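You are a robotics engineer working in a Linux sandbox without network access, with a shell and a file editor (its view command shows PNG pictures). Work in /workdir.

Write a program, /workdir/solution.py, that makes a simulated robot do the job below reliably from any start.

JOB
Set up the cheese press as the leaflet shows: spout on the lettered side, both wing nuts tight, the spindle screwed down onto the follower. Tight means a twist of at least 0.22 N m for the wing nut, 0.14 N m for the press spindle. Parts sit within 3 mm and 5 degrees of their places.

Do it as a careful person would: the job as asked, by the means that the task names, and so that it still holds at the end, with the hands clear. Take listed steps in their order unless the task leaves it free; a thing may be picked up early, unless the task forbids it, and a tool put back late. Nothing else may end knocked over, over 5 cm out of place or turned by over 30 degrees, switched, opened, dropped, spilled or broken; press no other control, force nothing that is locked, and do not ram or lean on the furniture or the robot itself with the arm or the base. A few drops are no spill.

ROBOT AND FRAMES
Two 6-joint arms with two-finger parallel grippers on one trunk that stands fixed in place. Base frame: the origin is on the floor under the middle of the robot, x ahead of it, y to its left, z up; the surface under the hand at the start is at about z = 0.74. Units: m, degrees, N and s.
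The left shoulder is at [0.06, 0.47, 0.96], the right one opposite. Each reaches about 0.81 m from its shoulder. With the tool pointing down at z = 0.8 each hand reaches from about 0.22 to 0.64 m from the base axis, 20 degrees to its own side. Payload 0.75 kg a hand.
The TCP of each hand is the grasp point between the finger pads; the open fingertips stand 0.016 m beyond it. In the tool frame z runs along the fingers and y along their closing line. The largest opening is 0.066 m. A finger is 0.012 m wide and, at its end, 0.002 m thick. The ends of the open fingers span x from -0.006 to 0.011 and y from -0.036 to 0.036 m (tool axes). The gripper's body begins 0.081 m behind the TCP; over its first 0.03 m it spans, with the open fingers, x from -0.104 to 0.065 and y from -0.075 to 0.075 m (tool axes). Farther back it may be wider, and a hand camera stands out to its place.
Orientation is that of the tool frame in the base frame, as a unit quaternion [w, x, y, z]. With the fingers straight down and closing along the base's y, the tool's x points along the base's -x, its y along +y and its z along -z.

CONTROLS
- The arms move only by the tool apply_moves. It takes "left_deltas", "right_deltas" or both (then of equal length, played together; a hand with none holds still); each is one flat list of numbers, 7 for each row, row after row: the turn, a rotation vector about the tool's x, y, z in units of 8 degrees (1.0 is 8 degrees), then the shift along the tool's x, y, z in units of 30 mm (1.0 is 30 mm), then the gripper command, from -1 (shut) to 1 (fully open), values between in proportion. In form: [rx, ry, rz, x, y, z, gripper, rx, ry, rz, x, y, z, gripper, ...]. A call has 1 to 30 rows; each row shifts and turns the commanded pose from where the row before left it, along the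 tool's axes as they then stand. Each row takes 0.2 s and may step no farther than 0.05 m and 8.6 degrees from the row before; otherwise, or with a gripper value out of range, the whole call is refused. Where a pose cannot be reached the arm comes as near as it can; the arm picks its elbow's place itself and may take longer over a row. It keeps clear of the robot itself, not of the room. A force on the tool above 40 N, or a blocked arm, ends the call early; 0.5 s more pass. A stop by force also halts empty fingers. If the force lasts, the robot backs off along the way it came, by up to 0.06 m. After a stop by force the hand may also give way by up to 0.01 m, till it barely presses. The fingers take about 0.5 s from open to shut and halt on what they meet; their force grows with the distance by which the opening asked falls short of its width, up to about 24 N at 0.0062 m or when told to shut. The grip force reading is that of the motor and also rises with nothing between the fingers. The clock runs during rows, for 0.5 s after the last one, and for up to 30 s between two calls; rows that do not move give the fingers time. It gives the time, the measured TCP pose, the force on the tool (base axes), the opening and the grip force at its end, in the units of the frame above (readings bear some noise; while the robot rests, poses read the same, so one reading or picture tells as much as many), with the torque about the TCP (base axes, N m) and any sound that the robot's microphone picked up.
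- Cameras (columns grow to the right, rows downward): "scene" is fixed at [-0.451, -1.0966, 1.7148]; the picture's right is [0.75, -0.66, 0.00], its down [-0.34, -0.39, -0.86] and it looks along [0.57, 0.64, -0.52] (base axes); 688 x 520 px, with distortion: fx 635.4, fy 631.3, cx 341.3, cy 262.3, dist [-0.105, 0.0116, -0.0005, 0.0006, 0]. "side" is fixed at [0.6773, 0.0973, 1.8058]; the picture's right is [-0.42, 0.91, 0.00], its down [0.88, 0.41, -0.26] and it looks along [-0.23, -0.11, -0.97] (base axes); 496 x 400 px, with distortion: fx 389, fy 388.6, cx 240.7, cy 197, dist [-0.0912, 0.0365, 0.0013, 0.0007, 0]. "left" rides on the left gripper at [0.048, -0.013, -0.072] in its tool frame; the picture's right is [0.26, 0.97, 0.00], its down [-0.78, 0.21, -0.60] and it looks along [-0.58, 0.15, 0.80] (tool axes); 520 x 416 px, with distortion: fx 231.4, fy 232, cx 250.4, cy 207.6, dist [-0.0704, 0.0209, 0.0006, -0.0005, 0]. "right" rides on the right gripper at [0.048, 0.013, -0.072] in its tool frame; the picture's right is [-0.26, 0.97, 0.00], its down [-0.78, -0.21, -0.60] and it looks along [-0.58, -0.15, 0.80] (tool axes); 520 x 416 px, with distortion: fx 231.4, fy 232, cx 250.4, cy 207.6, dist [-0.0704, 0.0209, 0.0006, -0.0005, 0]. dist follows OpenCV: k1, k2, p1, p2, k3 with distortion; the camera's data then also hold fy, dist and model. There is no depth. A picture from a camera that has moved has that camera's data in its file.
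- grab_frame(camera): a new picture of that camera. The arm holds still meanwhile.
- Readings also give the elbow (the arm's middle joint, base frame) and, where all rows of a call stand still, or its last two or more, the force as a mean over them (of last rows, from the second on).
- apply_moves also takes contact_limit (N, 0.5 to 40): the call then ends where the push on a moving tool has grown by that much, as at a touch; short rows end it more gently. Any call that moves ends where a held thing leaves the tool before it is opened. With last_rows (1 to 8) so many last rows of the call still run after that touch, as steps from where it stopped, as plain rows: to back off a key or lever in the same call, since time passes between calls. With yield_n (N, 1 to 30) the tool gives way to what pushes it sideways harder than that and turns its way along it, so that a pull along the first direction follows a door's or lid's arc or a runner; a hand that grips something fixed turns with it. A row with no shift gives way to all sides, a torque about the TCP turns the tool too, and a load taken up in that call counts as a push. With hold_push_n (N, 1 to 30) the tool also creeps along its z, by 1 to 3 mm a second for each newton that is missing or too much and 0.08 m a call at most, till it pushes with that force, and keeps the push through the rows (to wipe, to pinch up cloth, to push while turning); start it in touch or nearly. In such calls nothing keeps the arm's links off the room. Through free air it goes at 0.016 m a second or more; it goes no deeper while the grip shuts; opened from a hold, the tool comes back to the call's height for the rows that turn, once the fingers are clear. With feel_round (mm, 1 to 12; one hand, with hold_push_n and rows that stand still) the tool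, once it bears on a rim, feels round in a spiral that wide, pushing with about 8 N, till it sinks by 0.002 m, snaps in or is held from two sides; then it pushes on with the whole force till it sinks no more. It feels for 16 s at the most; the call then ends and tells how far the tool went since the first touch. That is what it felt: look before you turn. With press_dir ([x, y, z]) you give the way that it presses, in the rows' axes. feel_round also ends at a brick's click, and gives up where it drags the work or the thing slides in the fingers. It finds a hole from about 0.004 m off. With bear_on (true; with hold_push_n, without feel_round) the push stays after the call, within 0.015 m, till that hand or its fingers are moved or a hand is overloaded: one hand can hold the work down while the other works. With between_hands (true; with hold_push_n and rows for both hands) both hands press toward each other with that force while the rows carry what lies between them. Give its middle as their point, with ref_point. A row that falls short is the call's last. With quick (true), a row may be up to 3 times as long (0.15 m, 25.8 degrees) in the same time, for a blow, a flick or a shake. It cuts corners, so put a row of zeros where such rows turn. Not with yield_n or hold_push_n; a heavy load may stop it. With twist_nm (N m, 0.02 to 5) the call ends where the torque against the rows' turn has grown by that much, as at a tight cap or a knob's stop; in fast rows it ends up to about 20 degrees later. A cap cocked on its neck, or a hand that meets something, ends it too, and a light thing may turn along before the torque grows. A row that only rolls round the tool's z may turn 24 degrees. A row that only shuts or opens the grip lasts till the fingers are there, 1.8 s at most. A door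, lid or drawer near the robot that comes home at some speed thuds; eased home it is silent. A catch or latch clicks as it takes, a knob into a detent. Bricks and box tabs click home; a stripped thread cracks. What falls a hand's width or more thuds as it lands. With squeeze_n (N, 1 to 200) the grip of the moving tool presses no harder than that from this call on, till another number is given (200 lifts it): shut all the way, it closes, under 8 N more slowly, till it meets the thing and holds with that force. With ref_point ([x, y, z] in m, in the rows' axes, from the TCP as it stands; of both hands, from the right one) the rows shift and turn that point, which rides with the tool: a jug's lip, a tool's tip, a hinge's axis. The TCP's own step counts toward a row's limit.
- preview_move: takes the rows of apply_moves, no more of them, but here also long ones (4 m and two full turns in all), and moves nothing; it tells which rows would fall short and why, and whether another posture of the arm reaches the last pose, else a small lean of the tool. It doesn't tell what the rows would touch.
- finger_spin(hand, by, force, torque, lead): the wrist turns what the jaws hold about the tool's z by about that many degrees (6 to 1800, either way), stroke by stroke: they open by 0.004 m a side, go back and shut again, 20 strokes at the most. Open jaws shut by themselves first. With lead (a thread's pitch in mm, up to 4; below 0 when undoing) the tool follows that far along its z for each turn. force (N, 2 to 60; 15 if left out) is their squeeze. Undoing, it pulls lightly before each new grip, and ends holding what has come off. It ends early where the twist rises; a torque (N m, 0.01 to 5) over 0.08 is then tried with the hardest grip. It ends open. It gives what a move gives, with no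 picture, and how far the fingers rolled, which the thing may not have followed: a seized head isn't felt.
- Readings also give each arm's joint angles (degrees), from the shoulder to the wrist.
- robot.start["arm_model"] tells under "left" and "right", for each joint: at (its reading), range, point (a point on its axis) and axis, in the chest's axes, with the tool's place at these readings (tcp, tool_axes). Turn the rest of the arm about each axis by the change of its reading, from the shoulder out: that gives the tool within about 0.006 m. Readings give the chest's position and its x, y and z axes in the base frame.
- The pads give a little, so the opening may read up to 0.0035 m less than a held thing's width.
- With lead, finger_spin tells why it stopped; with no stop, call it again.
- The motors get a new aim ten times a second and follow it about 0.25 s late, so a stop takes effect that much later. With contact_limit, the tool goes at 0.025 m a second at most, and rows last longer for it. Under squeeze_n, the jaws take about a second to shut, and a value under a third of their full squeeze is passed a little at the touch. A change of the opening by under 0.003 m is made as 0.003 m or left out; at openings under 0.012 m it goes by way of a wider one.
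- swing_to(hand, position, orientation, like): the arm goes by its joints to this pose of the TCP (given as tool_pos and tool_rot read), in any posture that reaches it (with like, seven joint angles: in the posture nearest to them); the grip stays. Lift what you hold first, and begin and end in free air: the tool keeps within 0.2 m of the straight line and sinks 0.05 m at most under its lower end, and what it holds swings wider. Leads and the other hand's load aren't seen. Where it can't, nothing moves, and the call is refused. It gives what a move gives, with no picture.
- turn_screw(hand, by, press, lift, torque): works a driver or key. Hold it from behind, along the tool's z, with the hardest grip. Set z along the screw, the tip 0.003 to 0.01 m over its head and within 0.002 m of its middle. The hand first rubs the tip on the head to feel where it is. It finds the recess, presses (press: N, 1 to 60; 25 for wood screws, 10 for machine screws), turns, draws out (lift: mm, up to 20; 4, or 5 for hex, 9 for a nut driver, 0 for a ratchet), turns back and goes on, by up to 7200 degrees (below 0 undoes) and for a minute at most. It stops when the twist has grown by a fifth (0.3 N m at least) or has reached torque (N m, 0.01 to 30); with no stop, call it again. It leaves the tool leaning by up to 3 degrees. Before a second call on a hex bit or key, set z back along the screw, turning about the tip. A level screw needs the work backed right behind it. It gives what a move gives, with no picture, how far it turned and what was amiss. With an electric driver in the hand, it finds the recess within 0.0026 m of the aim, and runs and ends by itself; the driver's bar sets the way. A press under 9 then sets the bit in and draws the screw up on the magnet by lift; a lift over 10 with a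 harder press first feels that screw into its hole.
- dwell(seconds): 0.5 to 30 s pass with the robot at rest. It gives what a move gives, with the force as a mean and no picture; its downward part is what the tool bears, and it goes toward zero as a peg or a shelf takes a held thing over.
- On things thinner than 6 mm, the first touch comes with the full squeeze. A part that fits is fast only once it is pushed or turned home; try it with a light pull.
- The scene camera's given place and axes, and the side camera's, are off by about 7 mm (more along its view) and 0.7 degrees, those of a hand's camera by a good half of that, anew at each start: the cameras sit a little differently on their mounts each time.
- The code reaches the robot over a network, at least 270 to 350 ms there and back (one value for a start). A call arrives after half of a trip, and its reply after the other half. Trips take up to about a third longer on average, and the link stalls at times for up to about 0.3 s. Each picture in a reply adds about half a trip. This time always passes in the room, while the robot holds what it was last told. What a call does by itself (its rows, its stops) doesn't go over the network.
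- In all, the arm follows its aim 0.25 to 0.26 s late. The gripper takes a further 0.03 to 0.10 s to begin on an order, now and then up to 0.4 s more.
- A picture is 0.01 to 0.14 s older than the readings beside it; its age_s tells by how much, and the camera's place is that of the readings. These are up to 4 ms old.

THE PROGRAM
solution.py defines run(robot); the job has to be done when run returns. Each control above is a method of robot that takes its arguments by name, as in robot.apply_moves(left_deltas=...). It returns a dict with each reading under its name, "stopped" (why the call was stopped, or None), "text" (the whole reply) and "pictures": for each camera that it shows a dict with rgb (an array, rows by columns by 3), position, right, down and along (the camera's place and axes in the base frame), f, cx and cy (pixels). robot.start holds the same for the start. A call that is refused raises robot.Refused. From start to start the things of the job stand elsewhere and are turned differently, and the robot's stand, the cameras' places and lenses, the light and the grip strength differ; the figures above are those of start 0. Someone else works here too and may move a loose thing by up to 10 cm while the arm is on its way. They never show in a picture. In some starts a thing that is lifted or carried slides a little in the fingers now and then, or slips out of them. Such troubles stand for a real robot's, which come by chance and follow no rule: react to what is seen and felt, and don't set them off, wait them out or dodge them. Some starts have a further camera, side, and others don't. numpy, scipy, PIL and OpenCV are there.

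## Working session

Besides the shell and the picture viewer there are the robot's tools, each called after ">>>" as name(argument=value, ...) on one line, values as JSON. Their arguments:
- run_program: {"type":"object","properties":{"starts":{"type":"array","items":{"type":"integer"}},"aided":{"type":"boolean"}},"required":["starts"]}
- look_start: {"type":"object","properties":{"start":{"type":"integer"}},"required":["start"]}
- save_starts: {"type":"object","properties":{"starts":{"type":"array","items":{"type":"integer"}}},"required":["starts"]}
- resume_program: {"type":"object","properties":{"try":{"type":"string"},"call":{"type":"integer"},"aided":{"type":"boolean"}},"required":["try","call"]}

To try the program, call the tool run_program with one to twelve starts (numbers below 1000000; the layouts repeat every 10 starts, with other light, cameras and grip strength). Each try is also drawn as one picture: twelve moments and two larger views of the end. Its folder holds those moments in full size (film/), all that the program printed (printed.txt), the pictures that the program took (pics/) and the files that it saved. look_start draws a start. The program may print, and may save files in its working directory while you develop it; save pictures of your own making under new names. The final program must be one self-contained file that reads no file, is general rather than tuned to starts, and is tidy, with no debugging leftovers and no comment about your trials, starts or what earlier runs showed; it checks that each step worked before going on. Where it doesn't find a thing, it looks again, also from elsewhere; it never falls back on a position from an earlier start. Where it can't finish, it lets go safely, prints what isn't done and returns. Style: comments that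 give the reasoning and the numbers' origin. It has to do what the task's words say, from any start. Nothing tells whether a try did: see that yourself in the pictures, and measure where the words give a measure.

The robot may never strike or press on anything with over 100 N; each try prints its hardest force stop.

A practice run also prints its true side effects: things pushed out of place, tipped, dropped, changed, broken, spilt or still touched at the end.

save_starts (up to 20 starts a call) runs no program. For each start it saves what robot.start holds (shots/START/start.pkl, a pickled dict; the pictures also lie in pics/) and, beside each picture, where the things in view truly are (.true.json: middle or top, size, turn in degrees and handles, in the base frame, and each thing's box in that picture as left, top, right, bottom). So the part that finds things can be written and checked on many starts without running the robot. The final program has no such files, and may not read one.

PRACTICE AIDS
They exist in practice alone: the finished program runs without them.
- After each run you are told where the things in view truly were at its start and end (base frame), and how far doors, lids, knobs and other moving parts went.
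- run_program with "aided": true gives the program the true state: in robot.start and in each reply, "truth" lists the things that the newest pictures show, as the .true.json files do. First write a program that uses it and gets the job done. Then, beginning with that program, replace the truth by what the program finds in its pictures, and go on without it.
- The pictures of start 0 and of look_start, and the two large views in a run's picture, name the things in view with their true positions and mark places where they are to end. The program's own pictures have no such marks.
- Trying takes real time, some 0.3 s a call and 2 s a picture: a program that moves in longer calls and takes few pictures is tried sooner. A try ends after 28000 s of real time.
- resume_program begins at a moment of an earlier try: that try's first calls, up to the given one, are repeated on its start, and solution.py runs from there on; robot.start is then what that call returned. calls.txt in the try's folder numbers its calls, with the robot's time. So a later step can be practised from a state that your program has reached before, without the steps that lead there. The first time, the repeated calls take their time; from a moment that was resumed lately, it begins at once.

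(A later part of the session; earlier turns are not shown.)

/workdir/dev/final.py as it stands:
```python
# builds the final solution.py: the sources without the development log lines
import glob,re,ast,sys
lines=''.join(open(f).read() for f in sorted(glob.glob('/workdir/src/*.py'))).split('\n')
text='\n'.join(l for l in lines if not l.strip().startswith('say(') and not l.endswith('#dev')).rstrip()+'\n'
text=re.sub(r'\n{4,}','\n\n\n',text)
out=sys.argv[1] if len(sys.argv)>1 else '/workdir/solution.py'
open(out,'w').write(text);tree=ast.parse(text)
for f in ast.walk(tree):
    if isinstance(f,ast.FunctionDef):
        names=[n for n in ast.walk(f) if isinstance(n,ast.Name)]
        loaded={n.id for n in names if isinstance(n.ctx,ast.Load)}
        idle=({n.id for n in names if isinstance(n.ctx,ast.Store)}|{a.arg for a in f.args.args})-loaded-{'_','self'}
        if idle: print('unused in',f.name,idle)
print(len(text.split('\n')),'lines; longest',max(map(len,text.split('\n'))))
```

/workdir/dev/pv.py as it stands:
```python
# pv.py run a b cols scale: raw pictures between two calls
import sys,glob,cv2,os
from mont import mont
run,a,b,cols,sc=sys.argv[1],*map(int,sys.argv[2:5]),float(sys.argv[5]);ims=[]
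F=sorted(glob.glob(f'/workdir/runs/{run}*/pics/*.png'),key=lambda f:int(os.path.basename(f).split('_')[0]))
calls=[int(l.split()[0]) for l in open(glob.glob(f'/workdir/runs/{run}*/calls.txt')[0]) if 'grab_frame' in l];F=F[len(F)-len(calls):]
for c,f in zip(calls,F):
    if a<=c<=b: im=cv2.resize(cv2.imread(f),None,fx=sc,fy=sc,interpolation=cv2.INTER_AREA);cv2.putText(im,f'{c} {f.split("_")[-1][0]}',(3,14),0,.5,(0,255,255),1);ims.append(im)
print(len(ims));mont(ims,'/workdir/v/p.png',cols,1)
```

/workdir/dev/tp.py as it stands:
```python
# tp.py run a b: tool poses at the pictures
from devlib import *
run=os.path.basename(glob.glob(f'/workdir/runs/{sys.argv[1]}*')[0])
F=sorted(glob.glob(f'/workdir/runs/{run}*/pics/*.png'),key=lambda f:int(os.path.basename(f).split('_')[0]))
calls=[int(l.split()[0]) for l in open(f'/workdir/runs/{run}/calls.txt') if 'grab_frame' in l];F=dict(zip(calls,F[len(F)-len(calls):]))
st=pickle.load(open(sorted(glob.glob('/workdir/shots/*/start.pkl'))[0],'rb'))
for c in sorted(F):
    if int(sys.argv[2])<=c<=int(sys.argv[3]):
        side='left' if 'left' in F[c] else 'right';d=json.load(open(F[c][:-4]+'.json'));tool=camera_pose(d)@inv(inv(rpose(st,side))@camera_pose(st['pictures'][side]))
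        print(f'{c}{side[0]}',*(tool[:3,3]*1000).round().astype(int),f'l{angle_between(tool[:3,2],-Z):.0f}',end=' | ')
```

```bash
cd /workdir; sed -i "/say('SHORT'/d" src/d_hand.py; python3 dev/final.py; python3 -m py_compile solution.py && python3 -c "
import solution; print('imports ok')"; python3 -m pyflakes solution.py 2>/dev/null; cp solution.py dev/solution_034.py; rm -rf dev/src_034; cp -r src dev/src_034; diff dev/solution_029.py solution.py | grep '^>' ; grep -n -i -E "say\(|open\(|truth|start [0-9]|trial|pickle" solution.py; pkill -f off.py; rm -rf __pycache__; free -m; df -h /workdir | tail -1
```

```text
2371 lines; longest 137
imports ok
> # The robot also ends a call at a row that would come too near its own body, and tells that only in its text.
> CUT_SHORT = 'a row fell short'
>             stopped = reply['stopped'] or (CUT_SHORT if f'{self.side} hand out of reach' in reply['text'] else None)
>     """The looks of a thing that is known to be about. In a shadow, little of the spindle's black knob shows."""
>     looks = LOOKS[kind]._replace(quality=0.6) if kind == 'spindle' else LOOKS[kind]
> def shyness(side, angles):
>     """The centimetres by which the gripper dips into what the robot keeps clear over its platform.
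> 
>     preview_move puts that at z = 0.84, by the motors' own reckoning; a push needs 15 mm more."""
>     x, _, z = place(chain(side, angles)[2], GRIPPER.skin).T
>     return 100 * max(0, np.minimum(PLATFORM_EDGE - x, 0.855 - z).max())
> 
> 
>         def higher(angles, height, back=0):
>             tool = shift(0, 0, height) @ chain(hand.side, angles)[2] @ shift(0, 0, -back)
>         # Between the robot and the press, only about one of a hundred such ways is free.
>         chancy = ([np.clip(higher(end, *self.chance.uniform(0, [0.25, 0.12])) + self.chance.normal(0, [12, 10, 12, 10, 10, 20]),
>                            JOINT_LOW, JOINT_HIGH) for end in (start, goal)] for _ in range(1000))
>         for _ in range(3):
>             path = None if angles is None else self.way_to(hand, angles)
>             if path is None:
>                 raise Trouble(f'no free way for the {hand.side} hand')
>             # Shorter first and last steps, so that neither the arm nor its load is jerked.
>             path = [(2 * hand.angles + path[0]) / 3, *path[:-1], (2 * path[-1] + [hand.angles, *path][-2]) / 3, path[-1]]
>             stopped = hand.follow(path)
>             # A way that the robot cuts short will do if it ends about a row from the goal; else one is sought from higher up.
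>             if not stopped or stopped is CUT_SHORT and abs(hand.angles - angles).max() < 15:
>                 return
>             if stopped is not CUT_SHORT:
>                 break
>             hand.lift(0.06)
>         raise Trouble(f'the {hand.side} hand was stopped on its way: {stopped}')
>     def choose(self, hand, thing, targets, dearest, rise=HOVER):
>             room, dip = np.inf, 0
>                     dip = max(dip, shyness(hand.side, angles))
>             return 2 * np.exp(-room / 0.004) + dip if 0.0005 < room < np.inf else np.inf
>         for grasp in grasps_of(thing, dearest):
> # pass that point and by how much they must, a price, and the turns about z and the cants that the tool may have against
> # that line. At no price, the part can be turned upright and put in its place. The dear ones are for a nut that lies
> # against an edge or nearly out of reach, and for a spindle whose knob is out of reach.
> Pinch = namedtuple('Pinch', 'point line width most least price swings cants', defaults=[0.5, [0], (0, -10, 10)])
>                    Pinch(0.007 * Z, Z, 0.0145, 0.012, 0.003), Pinch(0.007 * Z, Y, 0.017, 0.012, 0, 2, (0, -20, 20)),
>                    Pinch(0.007 * Z, Z, 0.0145, 0.003, -0.005, 4, (0, -20, 20), range(-36, 37, 12))],
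> def grasps_of(thing, dearest):
>     """The thing's own grasps, and pinches from above up to that price; these lean about their closing line."""
>         # A nut that rests on its wings slopes by 36 degrees.
>         if pinch.price > dearest or abs(90 - angle_between(line, Z)) > max(pinch.cants) + 14 or thing.name in GRASPS and not lies(thing):
>             continue
>         for side, swing, lean, cant in itertools.product((-90, 90), pinch.swings, range(-50, 51, 5), pinch.cants):
>             tool = shift(place(thing.pose, pinch.point)) @ pointing(heading(line) + side + swing, lean) @ turn(X, cant)
>             tool, fingers = tool @ shift(-PAD_X, 0, pinch.most - TIP), fingers_shape(opening)
>             back = max(0, floor + 0.0012 - place(tool, fingers.skin)[:, 2].min()) / -tool[2, 2]
>             local, askew = inv(thing.pose) @ tool @ shift(0, 0, -back), norm(np.cross(line, tool[:3, 1]))
>             short = back + askew * pinch.width / 2
>             if askew < 0.56 and pinch.most - short > pinch.least and thing.shape.distance(place(local, fingers.skin)) > 0:
>                 price = pinch.price + (lean / 50) ** 2 + 3 * askew + 200 * short * (pinch.least < 0 < pinch.most)
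>                 grasps.append(Grasp(local, pinch.width, opening, price, pinch.line))
>         for dearest in (np.inf,) if len(thing.missed) > 1 else (1, np.inf):
>             for spots in self.better_places(hands, thing):
>                 if choice := self.choose(hands[0], thing, spots, dearest):
>                     self.take(hands[0], thing, choice[0])
>                     self.put_down(hands[0], choice[1])
>                     return True
>             if choice := self.choose(hand, thing, [seat @ yaw for yaw in yaws], 0, rise):
>         """Tries a step up to eight times, each time with empty hands and after finding what has got lost."""
>         for left in reversed(range(8)):
               total        used        free      shared  buff/cache   available
Mem:            3984         447        3415          13         394        3536
Swap:              0           0           0
/dev/vda        252G   11G   71G  14% /
```

```bash
cd /workdir; grep -n "choose(\|grasps_of(" solution.py | cut -c1-170
```

```text
1538:    def choose(self, hand, thing, targets, dearest, rise=HOVER):
1565:        for grasp in grasps_of(thing, dearest):
1777:def grasps_of(thing, dearest):
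1862:                if choice := self.choose(hands[0], thing, spots, dearest):
2070:            if choice := self.choose(hand, thing, [seat @ yaw for yaw in yaws], 0, rise):
```

>>> run_program(starts=[93,94,95,96,97,98,99,100,101,102])

```text
start 93: the program ran to its end; ended at 300 s after 82 calls; force stops 0; side effects: none; picture: runs/034_start93/film.png
truly, at the start (base frame, m): cheese press base middle [0.537, -0.013, 0.843], turned -91.0 degrees; whey tray middle [0.379, 0.225, 0.75], turned -178.0 degrees; cheese mold middle [0.481, 0.414, 0.782], turned -151.0 degrees; wooden follower middle [0.711, 0.349, 0.762], turned 80.0 degrees; crossbar middle [0.308, -0.192, 0.75], turned 124.0 degrees; pillar tube middle [0.585, -0.232, 0.812], turned -89.0 degrees; press washer middle [0.473, -0.234, 0.762], turned -89.0 degrees; pillar tube middle [0.587, -0.302, 0.812], turned -89.0 degrees; press washer middle [0.475, -0.304, 0.762], turned -89.0 degrees; wing nut middle [0.456, -0.191, 0.749], turned -19.0 degrees; wing nut middle [0.663, -0.248, 0.749], turned 0.0 degrees; press spindle middle [0.609, -0.427, 0.754], turned -115.0 degrees; press parts board middle [0.532, -0.313, 0.762], turned -89.0 degrees
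truly, at the end (base frame, m): cheese press base middle [0.537, -0.013, 0.843], turned -91.0 degrees; whey tray middle [0.379, 0.225, 0.75], turned -178.0 degrees; cheese mold middle [0.481, 0.414, 0.782], turned -151.0 degrees; wooden follower middle [0.711, 0.349, 0.762], turned 80.0 degrees; crossbar middle [0.308, -0.192, 0.75], turned 124.0 degrees; pillar tube middle [0.585, -0.232, 0.812], turned -89.0 degrees; press washer middle [0.473, -0.234, 0.762], turned -89.0 degrees; pillar tube middle [0.587, -0.302, 0.812], turned -89.0 degrees; press washer middle [0.475, -0.304, 0.762], turned -89.0 degrees; wing nut middle [0.456, -0.191, 0.749], turned -19.0 degrees; wing nut middle [0.663, -0.248, 0.749], turned 0.0 degrees; press spindle middle [0.609, -0.427, 0.754], turned -115.0 degrees; press parts board middle [0.532, -0.313, 0.762], turned -89.0 degrees
Done: find the parts.
Done: read the lettering.
Trying again, since the base is not where it was.
Trying again, since the base is not where it was.
Trying again, since the base is not where it was.
Trying again, since the base is not where it was.
Trying again, since the base is not where it was.
Trying again, since the base is not where it was.
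Trying again, since the base is not where it was.
Stopped, since the base is not where it was. Not done: bring the base within reach; set the tray in; set the mold in; set the follower in; bring the rods within reach; put tube 1 on; put tube 2 on; put the crossbar on; put washer 1 on; put washer 2 on; screw wing nut 1 tight; screw wing nut 2 tight; screw the spindle down.

start 94: the program ran to its end; ended at 2499 s after 1161 calls; force stops 0; side effects: none; picture: runs/034_start94/film.png
truly, at the start (base frame, m): cheese press base middle [0.558, -0.011, 0.843], turned 79.0 degrees; whey tray middle [0.572, 0.209, 0.75], turned 90.0 degrees; cheese mold middle [0.396, 0.352, 0.782], turned -52.0 degrees; wooden follower middle [0.676, 0.401, 0.762], turned 146.0 degrees; crossbar middle [0.315, 0.024, 0.75], turned 124.0 degrees; pillar tube middle [0.585, -0.22, 0.812], turned -90.0 degrees; press washer middle [0.473, -0.22, 0.762], turned -90.0 degrees; pillar tube middle [0.585, -0.29, 0.812], turned -90.0 degrees; press washer middle [0.473, -0.29, 0.762], turned -90.0 degrees; wing nut middle [0.388, -0.262, 0.749], turned 80.0 degrees; wing nut middle [0.609, -0.448, 0.749], turned 102.0 degrees; press spindle middle [0.673, -0.207, 0.762], turned 64.0 degrees; press parts board middle [0.53, -0.3, 0.762], turned -90.0 degrees
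truly, at the end (base frame, m): cheese press base middle [0.347, -0.044, 0.843], turned 145.0 degrees; whey tray middle [0.36, -0.027, 0.785], turned 145.0 degrees; cheese mold middle [0.347, -0.043, 0.821], turned 13.0 degrees; wooden follower middle [0.348, -0.043, 0.859], turned 61.0 degrees; crossbar middle [0.348, -0.044, 0.909], turned -35.0 degrees; pillar tube middle [0.269, 0.011, 0.837], turned -39.0 degrees; press washer middle [0.269, 0.01, 0.921], turned -126.0 degrees; pillar tube middle [0.424, -0.099, 0.837], turned -105.0 degrees; press washer middle [0.425, -0.098, 0.921], turned 53.0 degrees; wing nut middle [0.425, -0.099, 0.935], turned 175.0 degrees; wing nut middle [0.269, 0.011, 0.935], turned 108.0 degrees; press spindle middle [0.348, -0.044, 0.92], turned -117.0 degrees; press parts board middle [0.529, -0.3, 0.762], turned -89.0 degrees
Done: find the parts.
Done: read the lettering.
Trying again, since the crossbar is not where it was.
Done: bring the base within reach.
Done: set the tray in.
Done: set the mold in.
Done: set the follower in.
Done: bring the rods within reach.
Done: put tube 1 on.
Done: put tube 2 on.
Done: put the crossbar on.
Done: put washer 1 on.
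Done: put washer 2 on.
Done: screw wing nut 1 tight.
Done: screw wing nut 2 tight.
Done: screw the spindle down.
The cheese press is set up.

start 95: the program ran to its end; ended at 1434 s after 693 calls; force stops 0; side effects: none; picture: runs/034_start95/film.png
truly, at the start (base frame, m): cheese press base middle [0.571, 0.032, 0.843], turned -179.0 degrees; whey tray middle [0.389, 0.267, 0.75], turned -28.0 degrees; cheese mold middle [0.466, 0.469, 0.782], turned -2.0 degrees; wooden follower middle [0.614, 0.251, 0.762], turned 161.0 degrees; crossbar middle [0.372, 0.027, 0.75], turned -104.0 degrees; pillar tube middle [0.558, -0.228, 0.812], turned -101.0 degrees; press washer middle [0.447, -0.207, 0.762], turned -101.0 degrees; pillar tube middle [0.545, -0.297, 0.812], turned -101.0 degrees; press washer middle [0.435, -0.276, 0.762], turned -101.0 degrees; wing nut middle [0.409, -0.154, 0.749], turned -141.0 degrees; wing nut middle [0.645, -0.203, 0.749], turned 94.0 degrees; press spindle middle [0.455, -0.352, 0.772], turned 107.0 degrees; press parts board middle [0.489, -0.297, 0.762], turned -101.0 degrees
truly, at the end (base frame, m): cheese press base middle [0.29, -0.087, 0.843], turned 93.0 degrees; whey tray middle [0.31, -0.086, 0.785], turned 92.0 degrees; cheese mold middle [0.29, -0.088, 0.821], turned -152.0 degrees; wooden follower middle [0.29, -0.088, 0.859], turned 129.0 degrees; crossbar middle [0.29, -0.087, 0.91], turned -87.0 degrees; pillar tube middle [0.285, 0.008, 0.837], turned -66.0 degrees; press washer middle [0.36, -0.045, 0.777], turned -75.0 degrees; pillar tube middle [0.294, -0.182, 0.837], turned -124.0 degrees; press washer middle [0.293, -0.182, 0.922], turned -95.0 degrees; wing nut middle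 [0.409, -0.154, 0.749], turned -141.0 degrees; wing nut middle [0.645, -0.203, 0.749], turned 94.0 degrees; press spindle middle [0.443, -0.355, 0.77], turned -163.0 degrees; press parts board middle [0.484, -0.297, 0.762], turned -100.0 degrees
Done: find the parts.
Done: read the lettering.
Done: bring the base within reach.
Done: set the tray in.
Done: set the mold in.
Done: set the follower in.
Done: bring the rods within reach.
Done: put tube 1 on.
Done: put tube 2 on.
Done: put the crossbar on.
Done: put washer 1 on.
Trying again, since the washer slipped out of the fingers.
Trying again, since no grasp for the washer.
Trying again, since no grasp for the washer.
Trying again, since no grasp for the washer.
Trying again, since no grasp for the washer.
Trying again, since no grasp for the washer.
Trying again, since no grasp for the washer.
Stopped, since no grasp for the washer. Not done: put washer 2 on; screw wing nut 1 tight; screw wing nut 2 tight; screw the spindle down.

start 96: the program ran to its end; ended at 2426 s after 1159 calls; force stops 0; side effects: none; picture: runs/034_start96/film.png
truly, at the start (base frame, m): cheese press base middle [0.547, 0.009, 0.843], turned -90.0 degrees; whey tray middle [0.5, 0.284, 0.75], turned -93.0 degrees; cheese mold middle [0.458, 0.434, 0.782], turned 146.0 degrees; wooden follower middle [0.743, 0.368, 0.762], turned -85.0 degrees; crossbar middle [0.379, 0.051, 0.75], turned -106.0 degrees; pillar tube middle [0.524, -0.209, 0.812], turned -94.0 degrees; press washer middle [0.412, -0.202, 0.762], turned -94.0 degrees; pillar tube middle [0.52, -0.279, 0.812], turned -94.0 degrees; press washer middle [0.408, -0.272, 0.762], turned -94.0 degrees; wing nut middle [0.357, -0.416, 0.749],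 turned 89.0 degrees; wing nut middle [0.621, -0.389, 0.749], turned 61.0 degrees; press spindle middle [0.316, -0.319, 0.754], turned 147.0 degrees; press parts board middle [0.464, -0.286, 0.762], turned -94.0 degrees
truly, at the end (base frame, m): cheese press base middle [0.343, -0.02, 0.843], turned -32.0 degrees; whey tray middle [0.331, -0.039, 0.785], turned -30.0 degrees; cheese mold middle [0.343, -0.019, 0.821], turned -170.0 degrees; wooden follower middle [0.344, -0.018, 0.859], turned 164.0 degrees; crossbar middle [0.343, -0.02, 0.909], turned 149.0 degrees; pillar tube middle [0.424, -0.07, 0.837], turned -115.0 degrees; press washer middle [0.424, -0.069, 0.921], turned -39.0 degrees; pillar tube middle [0.262, 0.03, 0.837], turned -105.0 degrees; press washer middle [0.262, 0.029, 0.921], turned -19.0 degrees; wing nut middle [0.262, 0.03, 0.935], turned 133.0 degrees; wing nut middle [0.424, -0.07, 0.935], turned -175.0 degrees; press spindle middle [0.343, -0.02, 0.92], turned -106.0 degrees; press parts board middle [0.46, -0.287, 0.762], turned -94.0 degrees
Done: find the parts.
Done: read the lettering.
Done: bring the base within reach.
Done: set the tray in.
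Done: set the mold in.
Done: set the follower in.
Done: bring the rods within reach.
Done: put tube 1 on.
Done: put tube 2 on.
Done: put the crossbar on.
Done: put washer 1 on.
Done: put washer 2 on.
Trying again, since the nut is not where it was.
Done: screw wing nut 1 tight.
Done: screw wing nut 2 tight.
Done: screw the spindle down.
The cheese press is set up.

start 97: the program ran to its end; ended at 2694 s after 1254 calls; force stops 0; side effects: none; picture: runs/034_start97/film.png
truly, at the start (base frame, m): cheese press base middle [0.538, 0.017, 0.843], turned -84.0 degrees; whey tray middle [0.442, 0.289, 0.75], turned -100.0 degrees; cheese mold middle [0.449, 0.437, 0.782], turned 172.0 degrees; wooden follower middle [0.614, 0.288, 0.762], turned -39.0 degrees; crossbar middle [0.306, -0.015, 0.75], turned 138.0 degrees; pillar tube middle [0.585, -0.17, 0.812], turned -90.0 degrees; press washer middle [0.473, -0.17, 0.762], turned -90.0 degrees; pillar tube middle [0.585, -0.24, 0.812], turned -90.0 degrees; press washer middle [0.473, -0.24, 0.762], turned -90.0 degrees; wing nut middle [0.599, -0.394, 0.749], turned 134.0 degrees; wing nut middle [0.404, -0.328, 0.749], turned 95.0 degrees; press spindle middle [0.502, -0.388, 0.762], turned 106.0 degrees; press parts board middle [0.53, -0.25, 0.762], turned -90.0 degrees
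truly, at the end (base frame, m): cheese press base middle [0.348, -0.025, 0.843], turned -36.0 degrees; whey tray middle [0.335, -0.043, 0.785], turned -35.0 degrees; cheese mold middle [0.348, -0.025, 0.821], turned -147.0 degrees; wooden follower middle [0.35, -0.025, 0.859], turned -115.0 degrees; crossbar middle [0.349, -0.026, 0.909], turned -36.0 degrees; pillar tube middle [0.425, -0.081, 0.837], turned -74.0 degrees; press washer middle [0.424, -0.081, 0.921], turned 72.0 degrees; pillar tube middle [0.271, 0.031, 0.837], turned -108.0 degrees; press washer middle [0.271, 0.03, 0.921], turned -21.0 degrees; wing nut middle [0.425, -0.081, 0.935], turned 176.0 degrees; wing nut middle [0.272, 0.031, 0.935], turned 119.0 degrees; press spindle middle [0.349, -0.026, 0.92], turned -133.0 degrees; press parts board middle [0.529, -0.25, 0.762], turned -90.0 degrees
Done: find the parts.
Done: read the lettering.
Done: bring the base within reach.
Done: set the tray in.
Done: set the mold in.
Trying again, since the follower slipped out of the fingers.
Done: set the follower in.
Done: bring the rods within reach.
Done: put tube 1 on.
Done: put tube 2 on.
Done: put the crossbar on.
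Done: put washer 1 on.
Done: put washer 2 on.
Done: screw wing nut 1 tight.
Trying again, since the nut slipped out of the fingers.
Done: screw wing nut 2 tight.
Done: screw the spindle down.
The cheese press is set up.

start 98: the program ran to its end; ended at 2514 s after 1213 calls; force stops 0; side effects: none; picture: runs/034_start98/film.png
truly, at the start (base frame, m): cheese press base middle [0.538, -0.023, 0.843], turned -133.0 degrees; whey tray middle [0.285, 0.144, 0.75], turned 84.0 degrees; cheese mold middle [0.385, 0.406, 0.782], turned -129.0 degrees; wooden follower middle [0.587, 0.329, 0.762], turned -27.0 degrees; crossbar middle [0.347, -0.095, 0.75], turned 88.0 degrees; pillar tube middle [0.598, -0.216, 0.812], turned -89.0 degrees; press washer middle [0.486, -0.218, 0.762], turned -89.0 degrees; pillar tube middle [0.599, -0.286, 0.812], turned -89.0 degrees; press washer middle [0.487, -0.288, 0.762], turned -89.0 degrees; wing nut middle [0.488, -0.465, 0.749], turned -62.0 degrees; wing nut middle [0.48, -0.399, 0.759], turned -164.0 degrees; press spindle middle [0.653, -0.303, 0.762], turned 142.0 degrees; press parts board middle [0.545, -0.297, 0.762], turned -89.0 degrees
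truly, at the end (base frame, m): cheese press base middle [0.353, -0.05, 0.843], turned 152.0 degrees; whey tray middle [0.364, -0.03, 0.785], turned 152.0 degrees; cheese mold middle [0.353, -0.051, 0.821], turned -62.0 degrees; wooden follower middle [0.353, -0.049, 0.859], turned -179.0 degrees; crossbar middle [0.354, -0.051, 0.909], turned -28.0 degrees; pillar tube middle [0.269, -0.006, 0.837], turned -33.0 degrees; press washer middle [0.27, -0.007, 0.921], turned -98.0 degrees; pillar tube middle [0.438, -0.094, 0.837], turned -99.0 degrees; press washer middle [0.437, -0.095, 0.921], turned 1.0 degrees; wing nut middle [0.269, -0.006, 0.935], turned 114.0 degrees; wing nut middle [0.437, -0.094, 0.935], turned 160.0 degrees; press spindle middle [0.354, -0.051, 0.919], turned 177.0 degrees; press parts board middle [0.544, -0.298, 0.762], turned -89.0 degrees
Done: find the parts.
Done: read the lettering.
Done: bring the base within reach.
Done: set the tray in.
Trying again, since the mold slipped out of the fingers.
Done: set the mold in.
Done: set the follower in.
Done: bring the rods within reach.
Done: put tube 1 on.
Done: put tube 2 on.
Done: put the crossbar on.
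Trying again, since the fingers closed to 0.0 mm on the washer.
Done: put washer 1 on.
Done: put washer 2 on.
Trying again, since the nut slipped out of the fingers.
Done: screw wing nut 1 tight.
Done: screw wing nut 2 tight.
Trying again, since no free way for the right hand.
Done: screw the spindle down.
The cheese press is set up.

start 99: the program ran to its end; ended at 1109 s after 435 calls; force stops 0; side effects: none; picture: runs/034_start99/film.png
truly, at the start (base frame, m): cheese press base middle [0.563, -0.025, 0.843], turned -99.0 degrees; whey tray middle [0.442, 0.201, 0.75], turned -95.0 degrees; cheese mold middle [0.466, 0.391, 0.782], turned -44.0 degrees; wooden follower middle [0.603, 0.363, 0.762], turned 76.0 degrees; crossbar middle [0.328, -0.036, 0.75], turned -73.0 degrees; pillar tube middle [0.603, -0.209, 0.812], turned -88.0 degrees; press washer middle [0.491, -0.213, 0.762], turned -88.0 degrees; pillar tube middle [0.605, -0.279, 0.812], turned -88.0 degrees; press washer middle [0.494, -0.283, 0.762], turned -88.0 degrees; wing nut middle [0.488, -0.451, 0.749], turned 88.0 degrees; wing nut middle [0.574, -0.416, 0.748], turned 30.0 degrees; press spindle middle [0.694, -0.274, 0.754], turned 0.0 degrees; press parts board middle [0.551, -0.291, 0.762], turned -88.0 degrees
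truly, at the end (base frame, m): cheese press base middle [0.563, -0.025, 0.843], turned -99.0 degrees; whey tray middle [0.41, 0.342, 0.792], turned -44.0 degrees; cheese mold middle [0.466, 0.392, 0.782], turned -44.0 degrees; wooden follower middle [0.603, 0.363, 0.762], turned 76.0 degrees; crossbar middle [0.371, -0.076, 0.75], turned -72.0 degrees; pillar tube middle [0.603, -0.209, 0.812], turned -88.0 degrees; press washer middle [0.491, -0.213, 0.762], turned -88.0 degrees; pillar tube middle [0.605, -0.279, 0.812], turned -88.0 degrees; press washer middle [0.494, -0.283, 0.762], turned -88.0 degrees; wing nut middle [0.488, -0.451, 0.749], turned 88.0 degrees; wing nut middle [0.574, -0.416, 0.748], turned 30.0 degrees; press spindle middle [0.694, -0.274, 0.754], turned 0.0 degrees; press parts board middle [0.551, -0.291, 0.762], turned -88.0 degrees
Done: find the parts.
Done: read the lettering.
Trying again, since the crossbar is not where it was.
Trying again, since the tray slipped out of the fingers.
Trying again, since the tray is nowhere to be seen.
Trying again, since the tray is nowhere to be seen.
Trying again, since the tray is nowhere to be seen.
Trying again, since the tray is nowhere to be seen.
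Trying again, since the tray is nowhere to be seen.
Stopped, since the tray is nowhere to be seen. Not done: bring the base within reach; set the tray in; set the mold in; set the follower in; bring the rods within reach; put tube 1 on; put tube 2 on; put the crossbar on; put washer 1 on; put washer 2 on; screw wing nut 1 tight; screw wing nut 2 tight; screw the spindle down.

start 100: the program ran to its end; ended at 2353 s after 1121 calls; force stops 0; side effects: none; picture: runs/034_start100/film.png
truly, at the start (base frame, m): cheese press base middle [0.55, 0.002, 0.843], turned -94.0 degrees; whey tray middle [0.504, 0.221, 0.75], turned -88.0 degrees; cheese mold middle [0.46, 0.389, 0.782], turned 69.0 degrees; wooden follower middle [0.605, 0.375, 0.762], turned -88.0 degrees; crossbar middle [0.355, 0.015, 0.75], turned 49.0 degrees; pillar tube middle [0.585, -0.22, 0.812], turned -90.0 degrees; press washer middle [0.473, -0.22, 0.762], turned -90.0 degrees; pillar tube middle [0.585, -0.29, 0.812], turned -90.0 degrees; press washer middle [0.473, -0.29, 0.762], turned -90.0 degrees; wing nut middle [0.663, -0.318, 0.749], turned -20.0 degrees; wing nut middle [0.4, -0.378, 0.749], turned 153.0 degrees; press spindle middle [0.639, -0.195, 0.772], turned -65.0 degrees; press parts board middle [0.53, -0.3, 0.762], turned -90.0 degrees
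truly, at the end (base frame, m): cheese press base middle [0.361, -0.035, 0.843], turned -37.0 degrees; whey tray middle [0.348, -0.052, 0.785], turned -37.0 degrees; cheese mold middle [0.36, -0.035, 0.821], turned 114.0 degrees; wooden follower middle [0.361, -0.034, 0.859], turned -151.0 degrees; crossbar middle [0.361, -0.035, 0.909], turned -37.0 degrees; pillar tube middle [0.436, -0.093, 0.837], turned -84.0 degrees; press washer middle [0.437, -0.092, 0.921], turned -23.0 degrees; pillar tube middle [0.285, 0.022, 0.837], turned -89.0 degrees; press washer middle [0.285, 0.023, 0.921], turned -21.0 degrees; wing nut middle [0.436, -0.093, 0.935], turned 173.0 degrees; wing nut middle [0.285, 0.022, 0.935], turned 101.0 degrees; press spindle middle [0.361, -0.035, 0.919], turned 94.0 degrees; press parts board middle [0.529, -0.301, 0.762], turned -90.0 degrees
Done: find the parts.
Done: read the lettering.
Done: bring the base within reach.
Done: set the tray in.
Done: set the mold in.
Done: set the follower in.
Done: bring the rods within reach.
Done: put tube 1 on.
Done: put tube 2 on.
Done: put the crossbar on.
Done: put washer 1 on.
Done: put washer 2 on.
Done: screw wing nut 1 tight.
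Done: screw wing nut 2 tight.
Done: screw the spindle down.
The cheese press is set up.

start 101: the program ran to its end; ended at 2260 s after 1060 calls; force stops 0; side effects: none; picture: runs/034_start101/film.png
truly, at the start (base frame, m): cheese press base middle [0.53, -0.023, 0.843], turned 154.0 degrees; whey tray middle [0.571, 0.201, 0.75], turned -88.0 degrees; cheese mold middle [0.315, 0.216, 0.782], turned 128.0 degrees; wooden follower middle [0.619, 0.355, 0.762], turned 91.0 degrees; crossbar middle [0.3, -0.079, 0.75], turned 102.0 degrees; pillar tube middle [0.601, -0.25, 0.812], turned -94.0 degrees; press washer middle [0.49, -0.242, 0.762], turned -94.0 degrees; pillar tube middle [0.597, -0.319, 0.812], turned -94.0 degrees; press washer middle [0.485, -0.312, 0.762], turned -94.0 degrees; wing nut middle [0.605, -0.435, 0.759], turned -11.0 degrees; wing nut middle [0.403, -0.24, 0.749], turned -108.0 degrees; press spindle middle [0.4, -0.396, 0.762], turned -94.0 degrees; press parts board middle [0.541, -0.326, 0.762], turned -94.0 degrees
truly, at the end (base frame, m): cheese press base middle [0.35, -0.041, 0.843], turned 146.0 degrees; whey tray middle [0.363, -0.023, 0.785], turned 146.0 degrees; cheese mold middle [0.35, -0.042, 0.821], turned -148.0 degrees; wooden follower middle [0.351, -0.041, 0.859], turned -69.0 degrees; crossbar middle [0.351, -0.041, 0.909], turned -34.0 degrees; pillar tube middle [0.272, 0.013, 0.837], turned -53.0 degrees; press washer middle [0.272, 0.012, 0.921], turned 77.0 degrees; pillar tube middle [0.429, -0.094, 0.837], turned -104.0 degrees; press washer middle [0.429, -0.094, 0.921], turned 33.0 degrees; wing nut middle [0.272, 0.013, 0.935], turned 132.0 degrees; wing nut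 middle [0.429, -0.094, 0.935], turned 177.0 degrees; press spindle middle [0.351, -0.041, 0.919], turned -141.0 degrees; press parts board middle [0.539, -0.327, 0.762], turned -93.0 degrees
Done: find the parts.
Done: read the lettering.
Trying again, since the crossbar is not where it was.
Done: bring the base within reach.
Done: set the tray in.
Done: set the mold in.
Done: set the follower in.
Done: bring the rods within reach.
Done: put tube 1 on.
Done: put tube 2 on.
Done: put the crossbar on.
Done: put washer 1 on.
Done: put washer 2 on.
Done: screw wing nut 1 tight.
Done: screw wing nut 2 tight.
Done: screw the spindle down.
The cheese press is set up.

start 102: the program ran to its end; ended at 2443 s after 1117 calls; force stops 0; side effects: none; picture: runs/034_start102/film.png
truly, at the start (base frame, m): cheese press base middle [0.539, -0.033, 0.843], turned -90.0 degrees; whey tray middle [0.357, 0.192, 0.75], turned -101.0 degrees; cheese mold middle [0.44, 0.388, 0.782], turned -68.0 degrees; wooden follower middle [0.671, 0.31, 0.762], turned 50.0 degrees; crossbar middle [0.37, -0.021, 0.75], turned -86.0 degrees; pillar tube middle [0.567, -0.215, 0.812], turned -93.0 degrees; press washer middle [0.456, -0.209, 0.762], turned -93.0 degrees; pillar tube middle [0.564, -0.285, 0.812], turned -93.0 degrees; press washer middle [0.452, -0.279, 0.762], turned -93.0 degrees; wing nut middle [0.367, -0.292, 0.749], turned 97.0 degrees; wing nut middle [0.544, -0.472, 0.749], turned -160.0 degrees; press spindle middle [0.684, -0.16, 0.762], turned -162.0 degrees; press parts board middle [0.508, -0.292, 0.762], turned -93.0 degrees
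truly, at the end (base frame, m): cheese press base middle [0.347, -0.042, 0.843], turned 144.0 degrees; whey tray middle [0.36, -0.025, 0.785], turned 144.0 degrees; cheese mold middle [0.347, -0.042, 0.821], turned -25.0 degrees; wooden follower middle [0.347, -0.04, 0.859], turned -91.0 degrees; crossbar middle [0.348, -0.042, 0.909], turned 143.0 degrees; pillar tube middle [0.271, 0.015, 0.837], turned -75.0 degrees; press washer middle [0.271, 0.015, 0.921], turned 157.0 degrees; pillar tube middle [0.423, -0.098, 0.837], turned -115.0 degrees; press washer middle [0.423, -0.098, 0.921], turned -173.0 degrees; wing nut middle [0.424, -0.098, 0.935], turned 163.0 degrees; wing nut middle [0.271, 0.015, 0.935], turned 102.0 degrees; press spindle middle [0.348, -0.042, 0.919], turned -112.0 degrees; press parts board middle [0.504, -0.294, 0.762], turned -93.0 degrees
Done: find the parts.
Done: read the lettering.
Done: bring the base within reach.
Done: set the tray in.
Done: set the mold in.
Done: set the follower in.
Done: bring the rods within reach.
Done: put tube 1 on.
Done: put tube 2 on.
Done: put the crossbar on.
Done: put washer 1 on.
Done: put washer 2 on.
Done: screw wing nut 1 tight.
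Done: screw wing nut 2 tight.
Done: screw the spindle down.
The cheese press is set up.
```

```bash
cd /workdir; cat src/j_job.py; cd dev; python3 tp.py 034_start93 0 90; python3 pv.py 034_start93 20 82 5 0.7
```

```text
# ------------------------------------------------------- moving things on the table

# The part of the table that the base is to be brought to.
WORKPLACE = grid(np.arange(0.2, 0.49, 0.02), np.arange(-0.33, 0.2, 0.02))

# The tilts at which a fallen thing may be let go, the best first. From these it drops onto its foot; from the last
# one, a crossbar that lay upside down drops onto its side.
RIGHTING = {'tube': (0,), 'mold': (0, 30), 'follower': (0, 30, 55), 'tray': (30, 60), 'crossbar': (30, 45, 115)}
# The hand that sets each part in its place is the right one, but for these.
LEFT_PARTS = 'tray', 'mold', 'follower'


class Mover(Worker):
    """Gets things to where the arms can work with them."""

    def free_spots(self, hands, thing, poses):
        """The thing, turned as in these poses, at the places on the table near one hand or both that have most room."""
        others = [other for other in self.things if other is not thing]
        near = cKDTree(np.vstack([ground_points(others), *[WORKPLACE] * (len(hands) == 1)]))
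        places = grid(np.arange(0.26, 0.55, 0.02), np.arange(-0.64, 0.53, 0.02))
        for hand in hands:
            reach = norm(places - SHOULDER[hand.side][:2], axis=1)
            places = places[(reach > 0.32) & (reach < (0.48 if len(hands) == 1 else 0.57))]
        spots = []
        for pose in poses:
            skin = place(pose, thing.shape.skin)
            pose = shift(*-place(pose, thing.shape.middle)[:2], TABLE - skin[:, 2].min()) @ pose
            outlines = places[:, None] + place(pose, thing.shape.skin[::len(skin) // 30])[:, :2]
            rooms = np.min([near.query(outlines)[0], outlines[..., 0] - PLATFORM_EDGE, 0.7 - abs(outlines[..., 1])], (0, 2))
            rooms = np.minimum(rooms, 0.1) - 0.03 * norm(places - thing.pose[:2, 3], axis=1)
            spots += [(rooms[k], shift(*places[k], 0) @ pose) for k in np.argsort(-rooms)[:9:4]]
        most = max(room for room, _ in spots)
        return [pose for room, pose in spots if room > max(most - 0.025, 0.004)]

    def put_down(self, hand, target):
        """Lowers the held thing till it or a fingertip meets the table, and lets go."""
        thing = hand.held
        self.travel(hand, raised(target, HOVER) @ inv(thing.local))
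        self.look(hand, thing)
        tool = target @ inv(thing.local)
        lowest = place(tool, fingers_shape(round(hand.grasp.opening, 3)).skin)[:, 2].min()
        hand.move(raised(tool, max(0, TABLE - lowest) - 0.002), 0.005, touching=True)
        say('down', err(target, thing.pose), hand.force, true(self, thing))
        self.release(hand)
        self.find(hand, thing)
        say('found', round(angle_between(thing.pose[:3, 2], Z)), thing.pose[:3, 3], true(self, thing))

    def hand_for(self, thing):
        return self.left if (thing.name in LEFT_PARTS) != thing.swapped else self.right

    def better_places(self, hands, thing):
        """Yields lists of places for the thing: upright if it lies, and else with its foot pointing away from the arm."""
        for tilt in RIGHTING.get(thing.name, ()) * bool(lies(thing)):
            spots = self.free_spots(hands, thing, [yaw @ turn(X, sign * tilt) for sign in SIGNS for yaw in YAWS[::2]])
            # The steeper the tilt, the more room the lower finger needs.
            yield [raised(spot, 0.0001 * tilt) for spot in spots]
        # A nut is laid on its side with level wings, however it lay.
        rests = [turn(X, 90), turn(X, -90)] if thing.name == 'nut' and lies(thing) else [thing.pose]
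        spots, shoulder = self.free_spots(hands, thing, [yaw @ rest for rest in rests for yaw in YAWS]), SHOULDER[hands[-1].side]
        # What lies far off can only be taken with a lean, so it may have to be fetched first and turned afterwards.
        for limit in (50, 110, 180) if lies(thing) else (180,):
            yield [spot for spot in spots if abs(wrapped(heading(-spot[:3, 2]) - heading(spot[:3, 3] - shoulder))) <= limit]

    def carry(self, hands, thing):
        """The first of the hands moves the thing to a better place for all of them. False if no grasp serves."""
        for dearest in (np.inf,) if len(thing.missed) > 1 else (1, np.inf):
            for spots in self.better_places(hands, thing):
                if choice := self.choose(hands[0], thing, spots, dearest):
                    self.take(hands[0], thing, choice[0])
                    self.put_down(hands[0], choice[1])
                    return True
        return False

    def rearrange(self, thing):
        """Lays a thing down beside the arm that will need it; if need be, the other one passes it over.

        Where that cannot be done either, the other arm has to take over."""
        hand = self.hand_for(thing)
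        if not (self.carry([hand], thing) or self.carry([hand.partner, hand], thing) and self.carry([hand], thing)):
            thing.swapped = not thing.swapped
            raise Trouble(f'no grasp for the {thing.name}')

    def rods(self):
        return place(self.base.pose, np.outer(SIGNS, ROD_X * X))[:, :2]

    def base_at(self, rods):
        return shift(*rods.mean(0), self.base.local[2, 3]) @ turn(Z, heading(rods[1] - rods[0]))

    def pull(self, index, way, ignore=()):
        """The hand and its poses for pulling that rod along the way, or None.

        The rod creeps out of the pads as it turns between them, unless the pull is along their closing line."""
        base, start = self.base, self.base.local
        poses = [start] + [self.base_at(rods) for rods in way]
        hitch = np.array([SIGNS[index] * ROD_X, 0, 0.095])
        course = heading(way[-1, index] - way[0, index])
        turned = wrapped(heading(poses[-1][:2, 0]) - heading(start[:2, 0]))

        def crowding(hand, tools):
            room = np.inf
            for k in (0, 10, 5):
                base.local, angles = poses[k], hand.aim(tools[k])
                others = self.obstacles(hand, ignore, other_hand=False)
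                room = min(room, 0 if angles is None else self.room_at(hand, angles, others, 0.05))
                if room < 0.003:
                    break
            base.local = start
            return 2 * np.exp(-room / 0.01) if room > 0.003 else np.inf

        options = []
        for hand, azimuth, lean, swing in itertools.product(self.hands, AZIMUTHS, (35, 45, 55), range(-60, 61, 20)):
            azimuths = azimuth + np.linspace(0, swing, len(poses))
            if max(strain(hand.side, shift(place(poses[k], hitch)) @ pointing(azimuths[k], lean)) for k in (0, -1)) < np.inf:
                tools = [shift(place(pose, hitch)) @ pointing(a, lean) @ shift(0, 0, 0.004) for pose, a in zip(poses, azimuths)]
                creep = np.mean(np.cos(np.radians(azimuths - course)) ** 2) + abs(swing - turned) / 120
                options.append((max(strain(hand.side, tool) for tool in tools[::2]) + 0.6 * creep,
                                functools.partial(crowding, hand, tools), (hand, tools)))
        return cheapest(options)

    def drag(self, index, way):
        """Pulls the base by one rod, and follows it in the pictures till it is there or the rod is about to be lost."""
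        base, (hand, tools) = self.base, self.pull(index, way)
        self.withdraw(hand.partner)
        grasp = Grasp(inv(base.pose) @ tools[0], 2 * ROD_RADIUS, 0.05, 0)
        self.reach(hand, base, grasp)
        hand.grip(0)
        stride = int(np.clip(0.04 / norm(twist_between(*tools[:2])[:3]), 1, 5))
        for tool in tools[stride:-1:stride] + tools[-1:] * 2:
            before = hand.pose
            stopped = hand.move(tool, touching=True)
            step = (hand.pose - before)[None, :2, 3]
            base.local = self.base_at(list(dragged(self.rods()[None], np.array([index]), [step / 5] * 5))[-1][0])
            self.belief.fade(base, 1, spread([80, 80, 0], [0, 0, 60]) * (norm(step) + 0.01) * (3 if stopped else 1))
            guess = base.pose #dev
            self.look(hand, base)
            creep = norm(self.rods()[index] - (hand.pose @ shift(0, 0, -0.004))[:2, 3])
            say('drag', err(tool, hand.pose), 'corr', err(guess, base.pose), 'creep', round(creep * 1000, 1), hand.gap, hand.force)
            if stopped or not 0.003 < hand.gap < 0.011 or creep > 0.008:
                break
        hand.relax()
        hand.grip(FULL_GAP)
        self.belief.fade(base, 1, spread([2, 2, 0], [0, 0, 1]))
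        hand.move(raised(hand.pose, HOVER) @ shift(0, 0, -0.03))
        self.look(hand, base)

    def plan(self, too_far, kinds):
        """Pulls for the base as if these kinds of things were gone: a cost, the pulls, and what has to go first.

        Putting a thing aside has to gain 7 mm."""
        loose = [thing for thing in self.things if not thing.parent and thing is not self.base]
        gone = [thing for thing in loose if thing.name in kinds]
        laden = any(thing.parent is self.base for thing in self.things)
        pulls = plan_drags(self.rods(), ground_points([thing for thing in loose if thing not in gone]), too_far, laden,
                           functools.partial(self.pull, ignore=gone))
        swept = np.vstack([self.rods()[None], *[way for _, way in pulls]])
        in_the_way = [thing for thing in gone if pulls and base_room(swept, ground_points([thing]), False).min() < 0.02]
        if pulls and not self.pull(*pulls[0], ignore=in_the_way):
            in_the_way = gone
        say('plan', kinds, too_far(swept[-1:]), [(int(k), way[-1].mean(0).round(3)) for k, way in pulls], [t.name for t in in_the_way])
        return too_far(swept[-1:])[0] + 0.007 * sum(thing.name in LEFT_PARTS for thing in in_the_way), pulls, in_the_way

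    def bring_near(self, too_far):
        """Drags the base to where the arms reach it, planning anew after each pull."""
        crossbar = self.named('crossbar')[0]
        if norm((crossbar.pose[:3, 3] - SHOULDER['right'])[:2]) > 0.5:
            self.rearrange(crossbar)
        for _ in range(16):
            _, pulls, in_the_way = min((self.plan(too_far, kinds) for kinds in (['crossbar'], ['crossbar', *LEFT_PARTS])),
                                       key=lambda plan: plan[0])
            if not pulls:
                return
            if in_the_way:
                self.rearrange(in_the_way[0])
            else:
                self.drag(*pulls[0])


3r 269 -361 1043 l0 | 5r 280 -98 1035 l0 | 7r 430 -60 1039 l15 | 9r 458 -299 1020 l10 | 11r 640 -300 1021 l20 | 13r 550 -476 1000 l20 | 15r 381 -423 1003 l25 | 18l 269 362 1040 l0 | 20l 279 100 1040 l0 | 22l 430 59 1034 l15 | 24l 461 299 1022 l10 | 26l 640 303 1017 l20 | 28l 552 480 1001 l20 | 30l 381 421 1005 l25 | 32l 438 62 800 l43 | 36r 605 -143 886 l34 | 42l 523 -18 828 l59 | 46l 549 82 881 l58 | 48r 437 -130 1047 l33 | 51l 547 85 879 l57 | 53r 438 -131 1050 l33 | 56l 549 86 881 l57 | 58r 437 -131 1048 l32 | 61l 548 85 881 l57 | 63r 441 -131 1047 l32 | 66l 546 85 880 l57 | 68r 438 -127 1050 l32 | 71l 547 85 881 l57 | 73r 440 -129 1047 l32 | 76l 547 84 881 l57 | 78r 439 -128 1049 l33 | 81l 547 84 881 l57 | 24
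```

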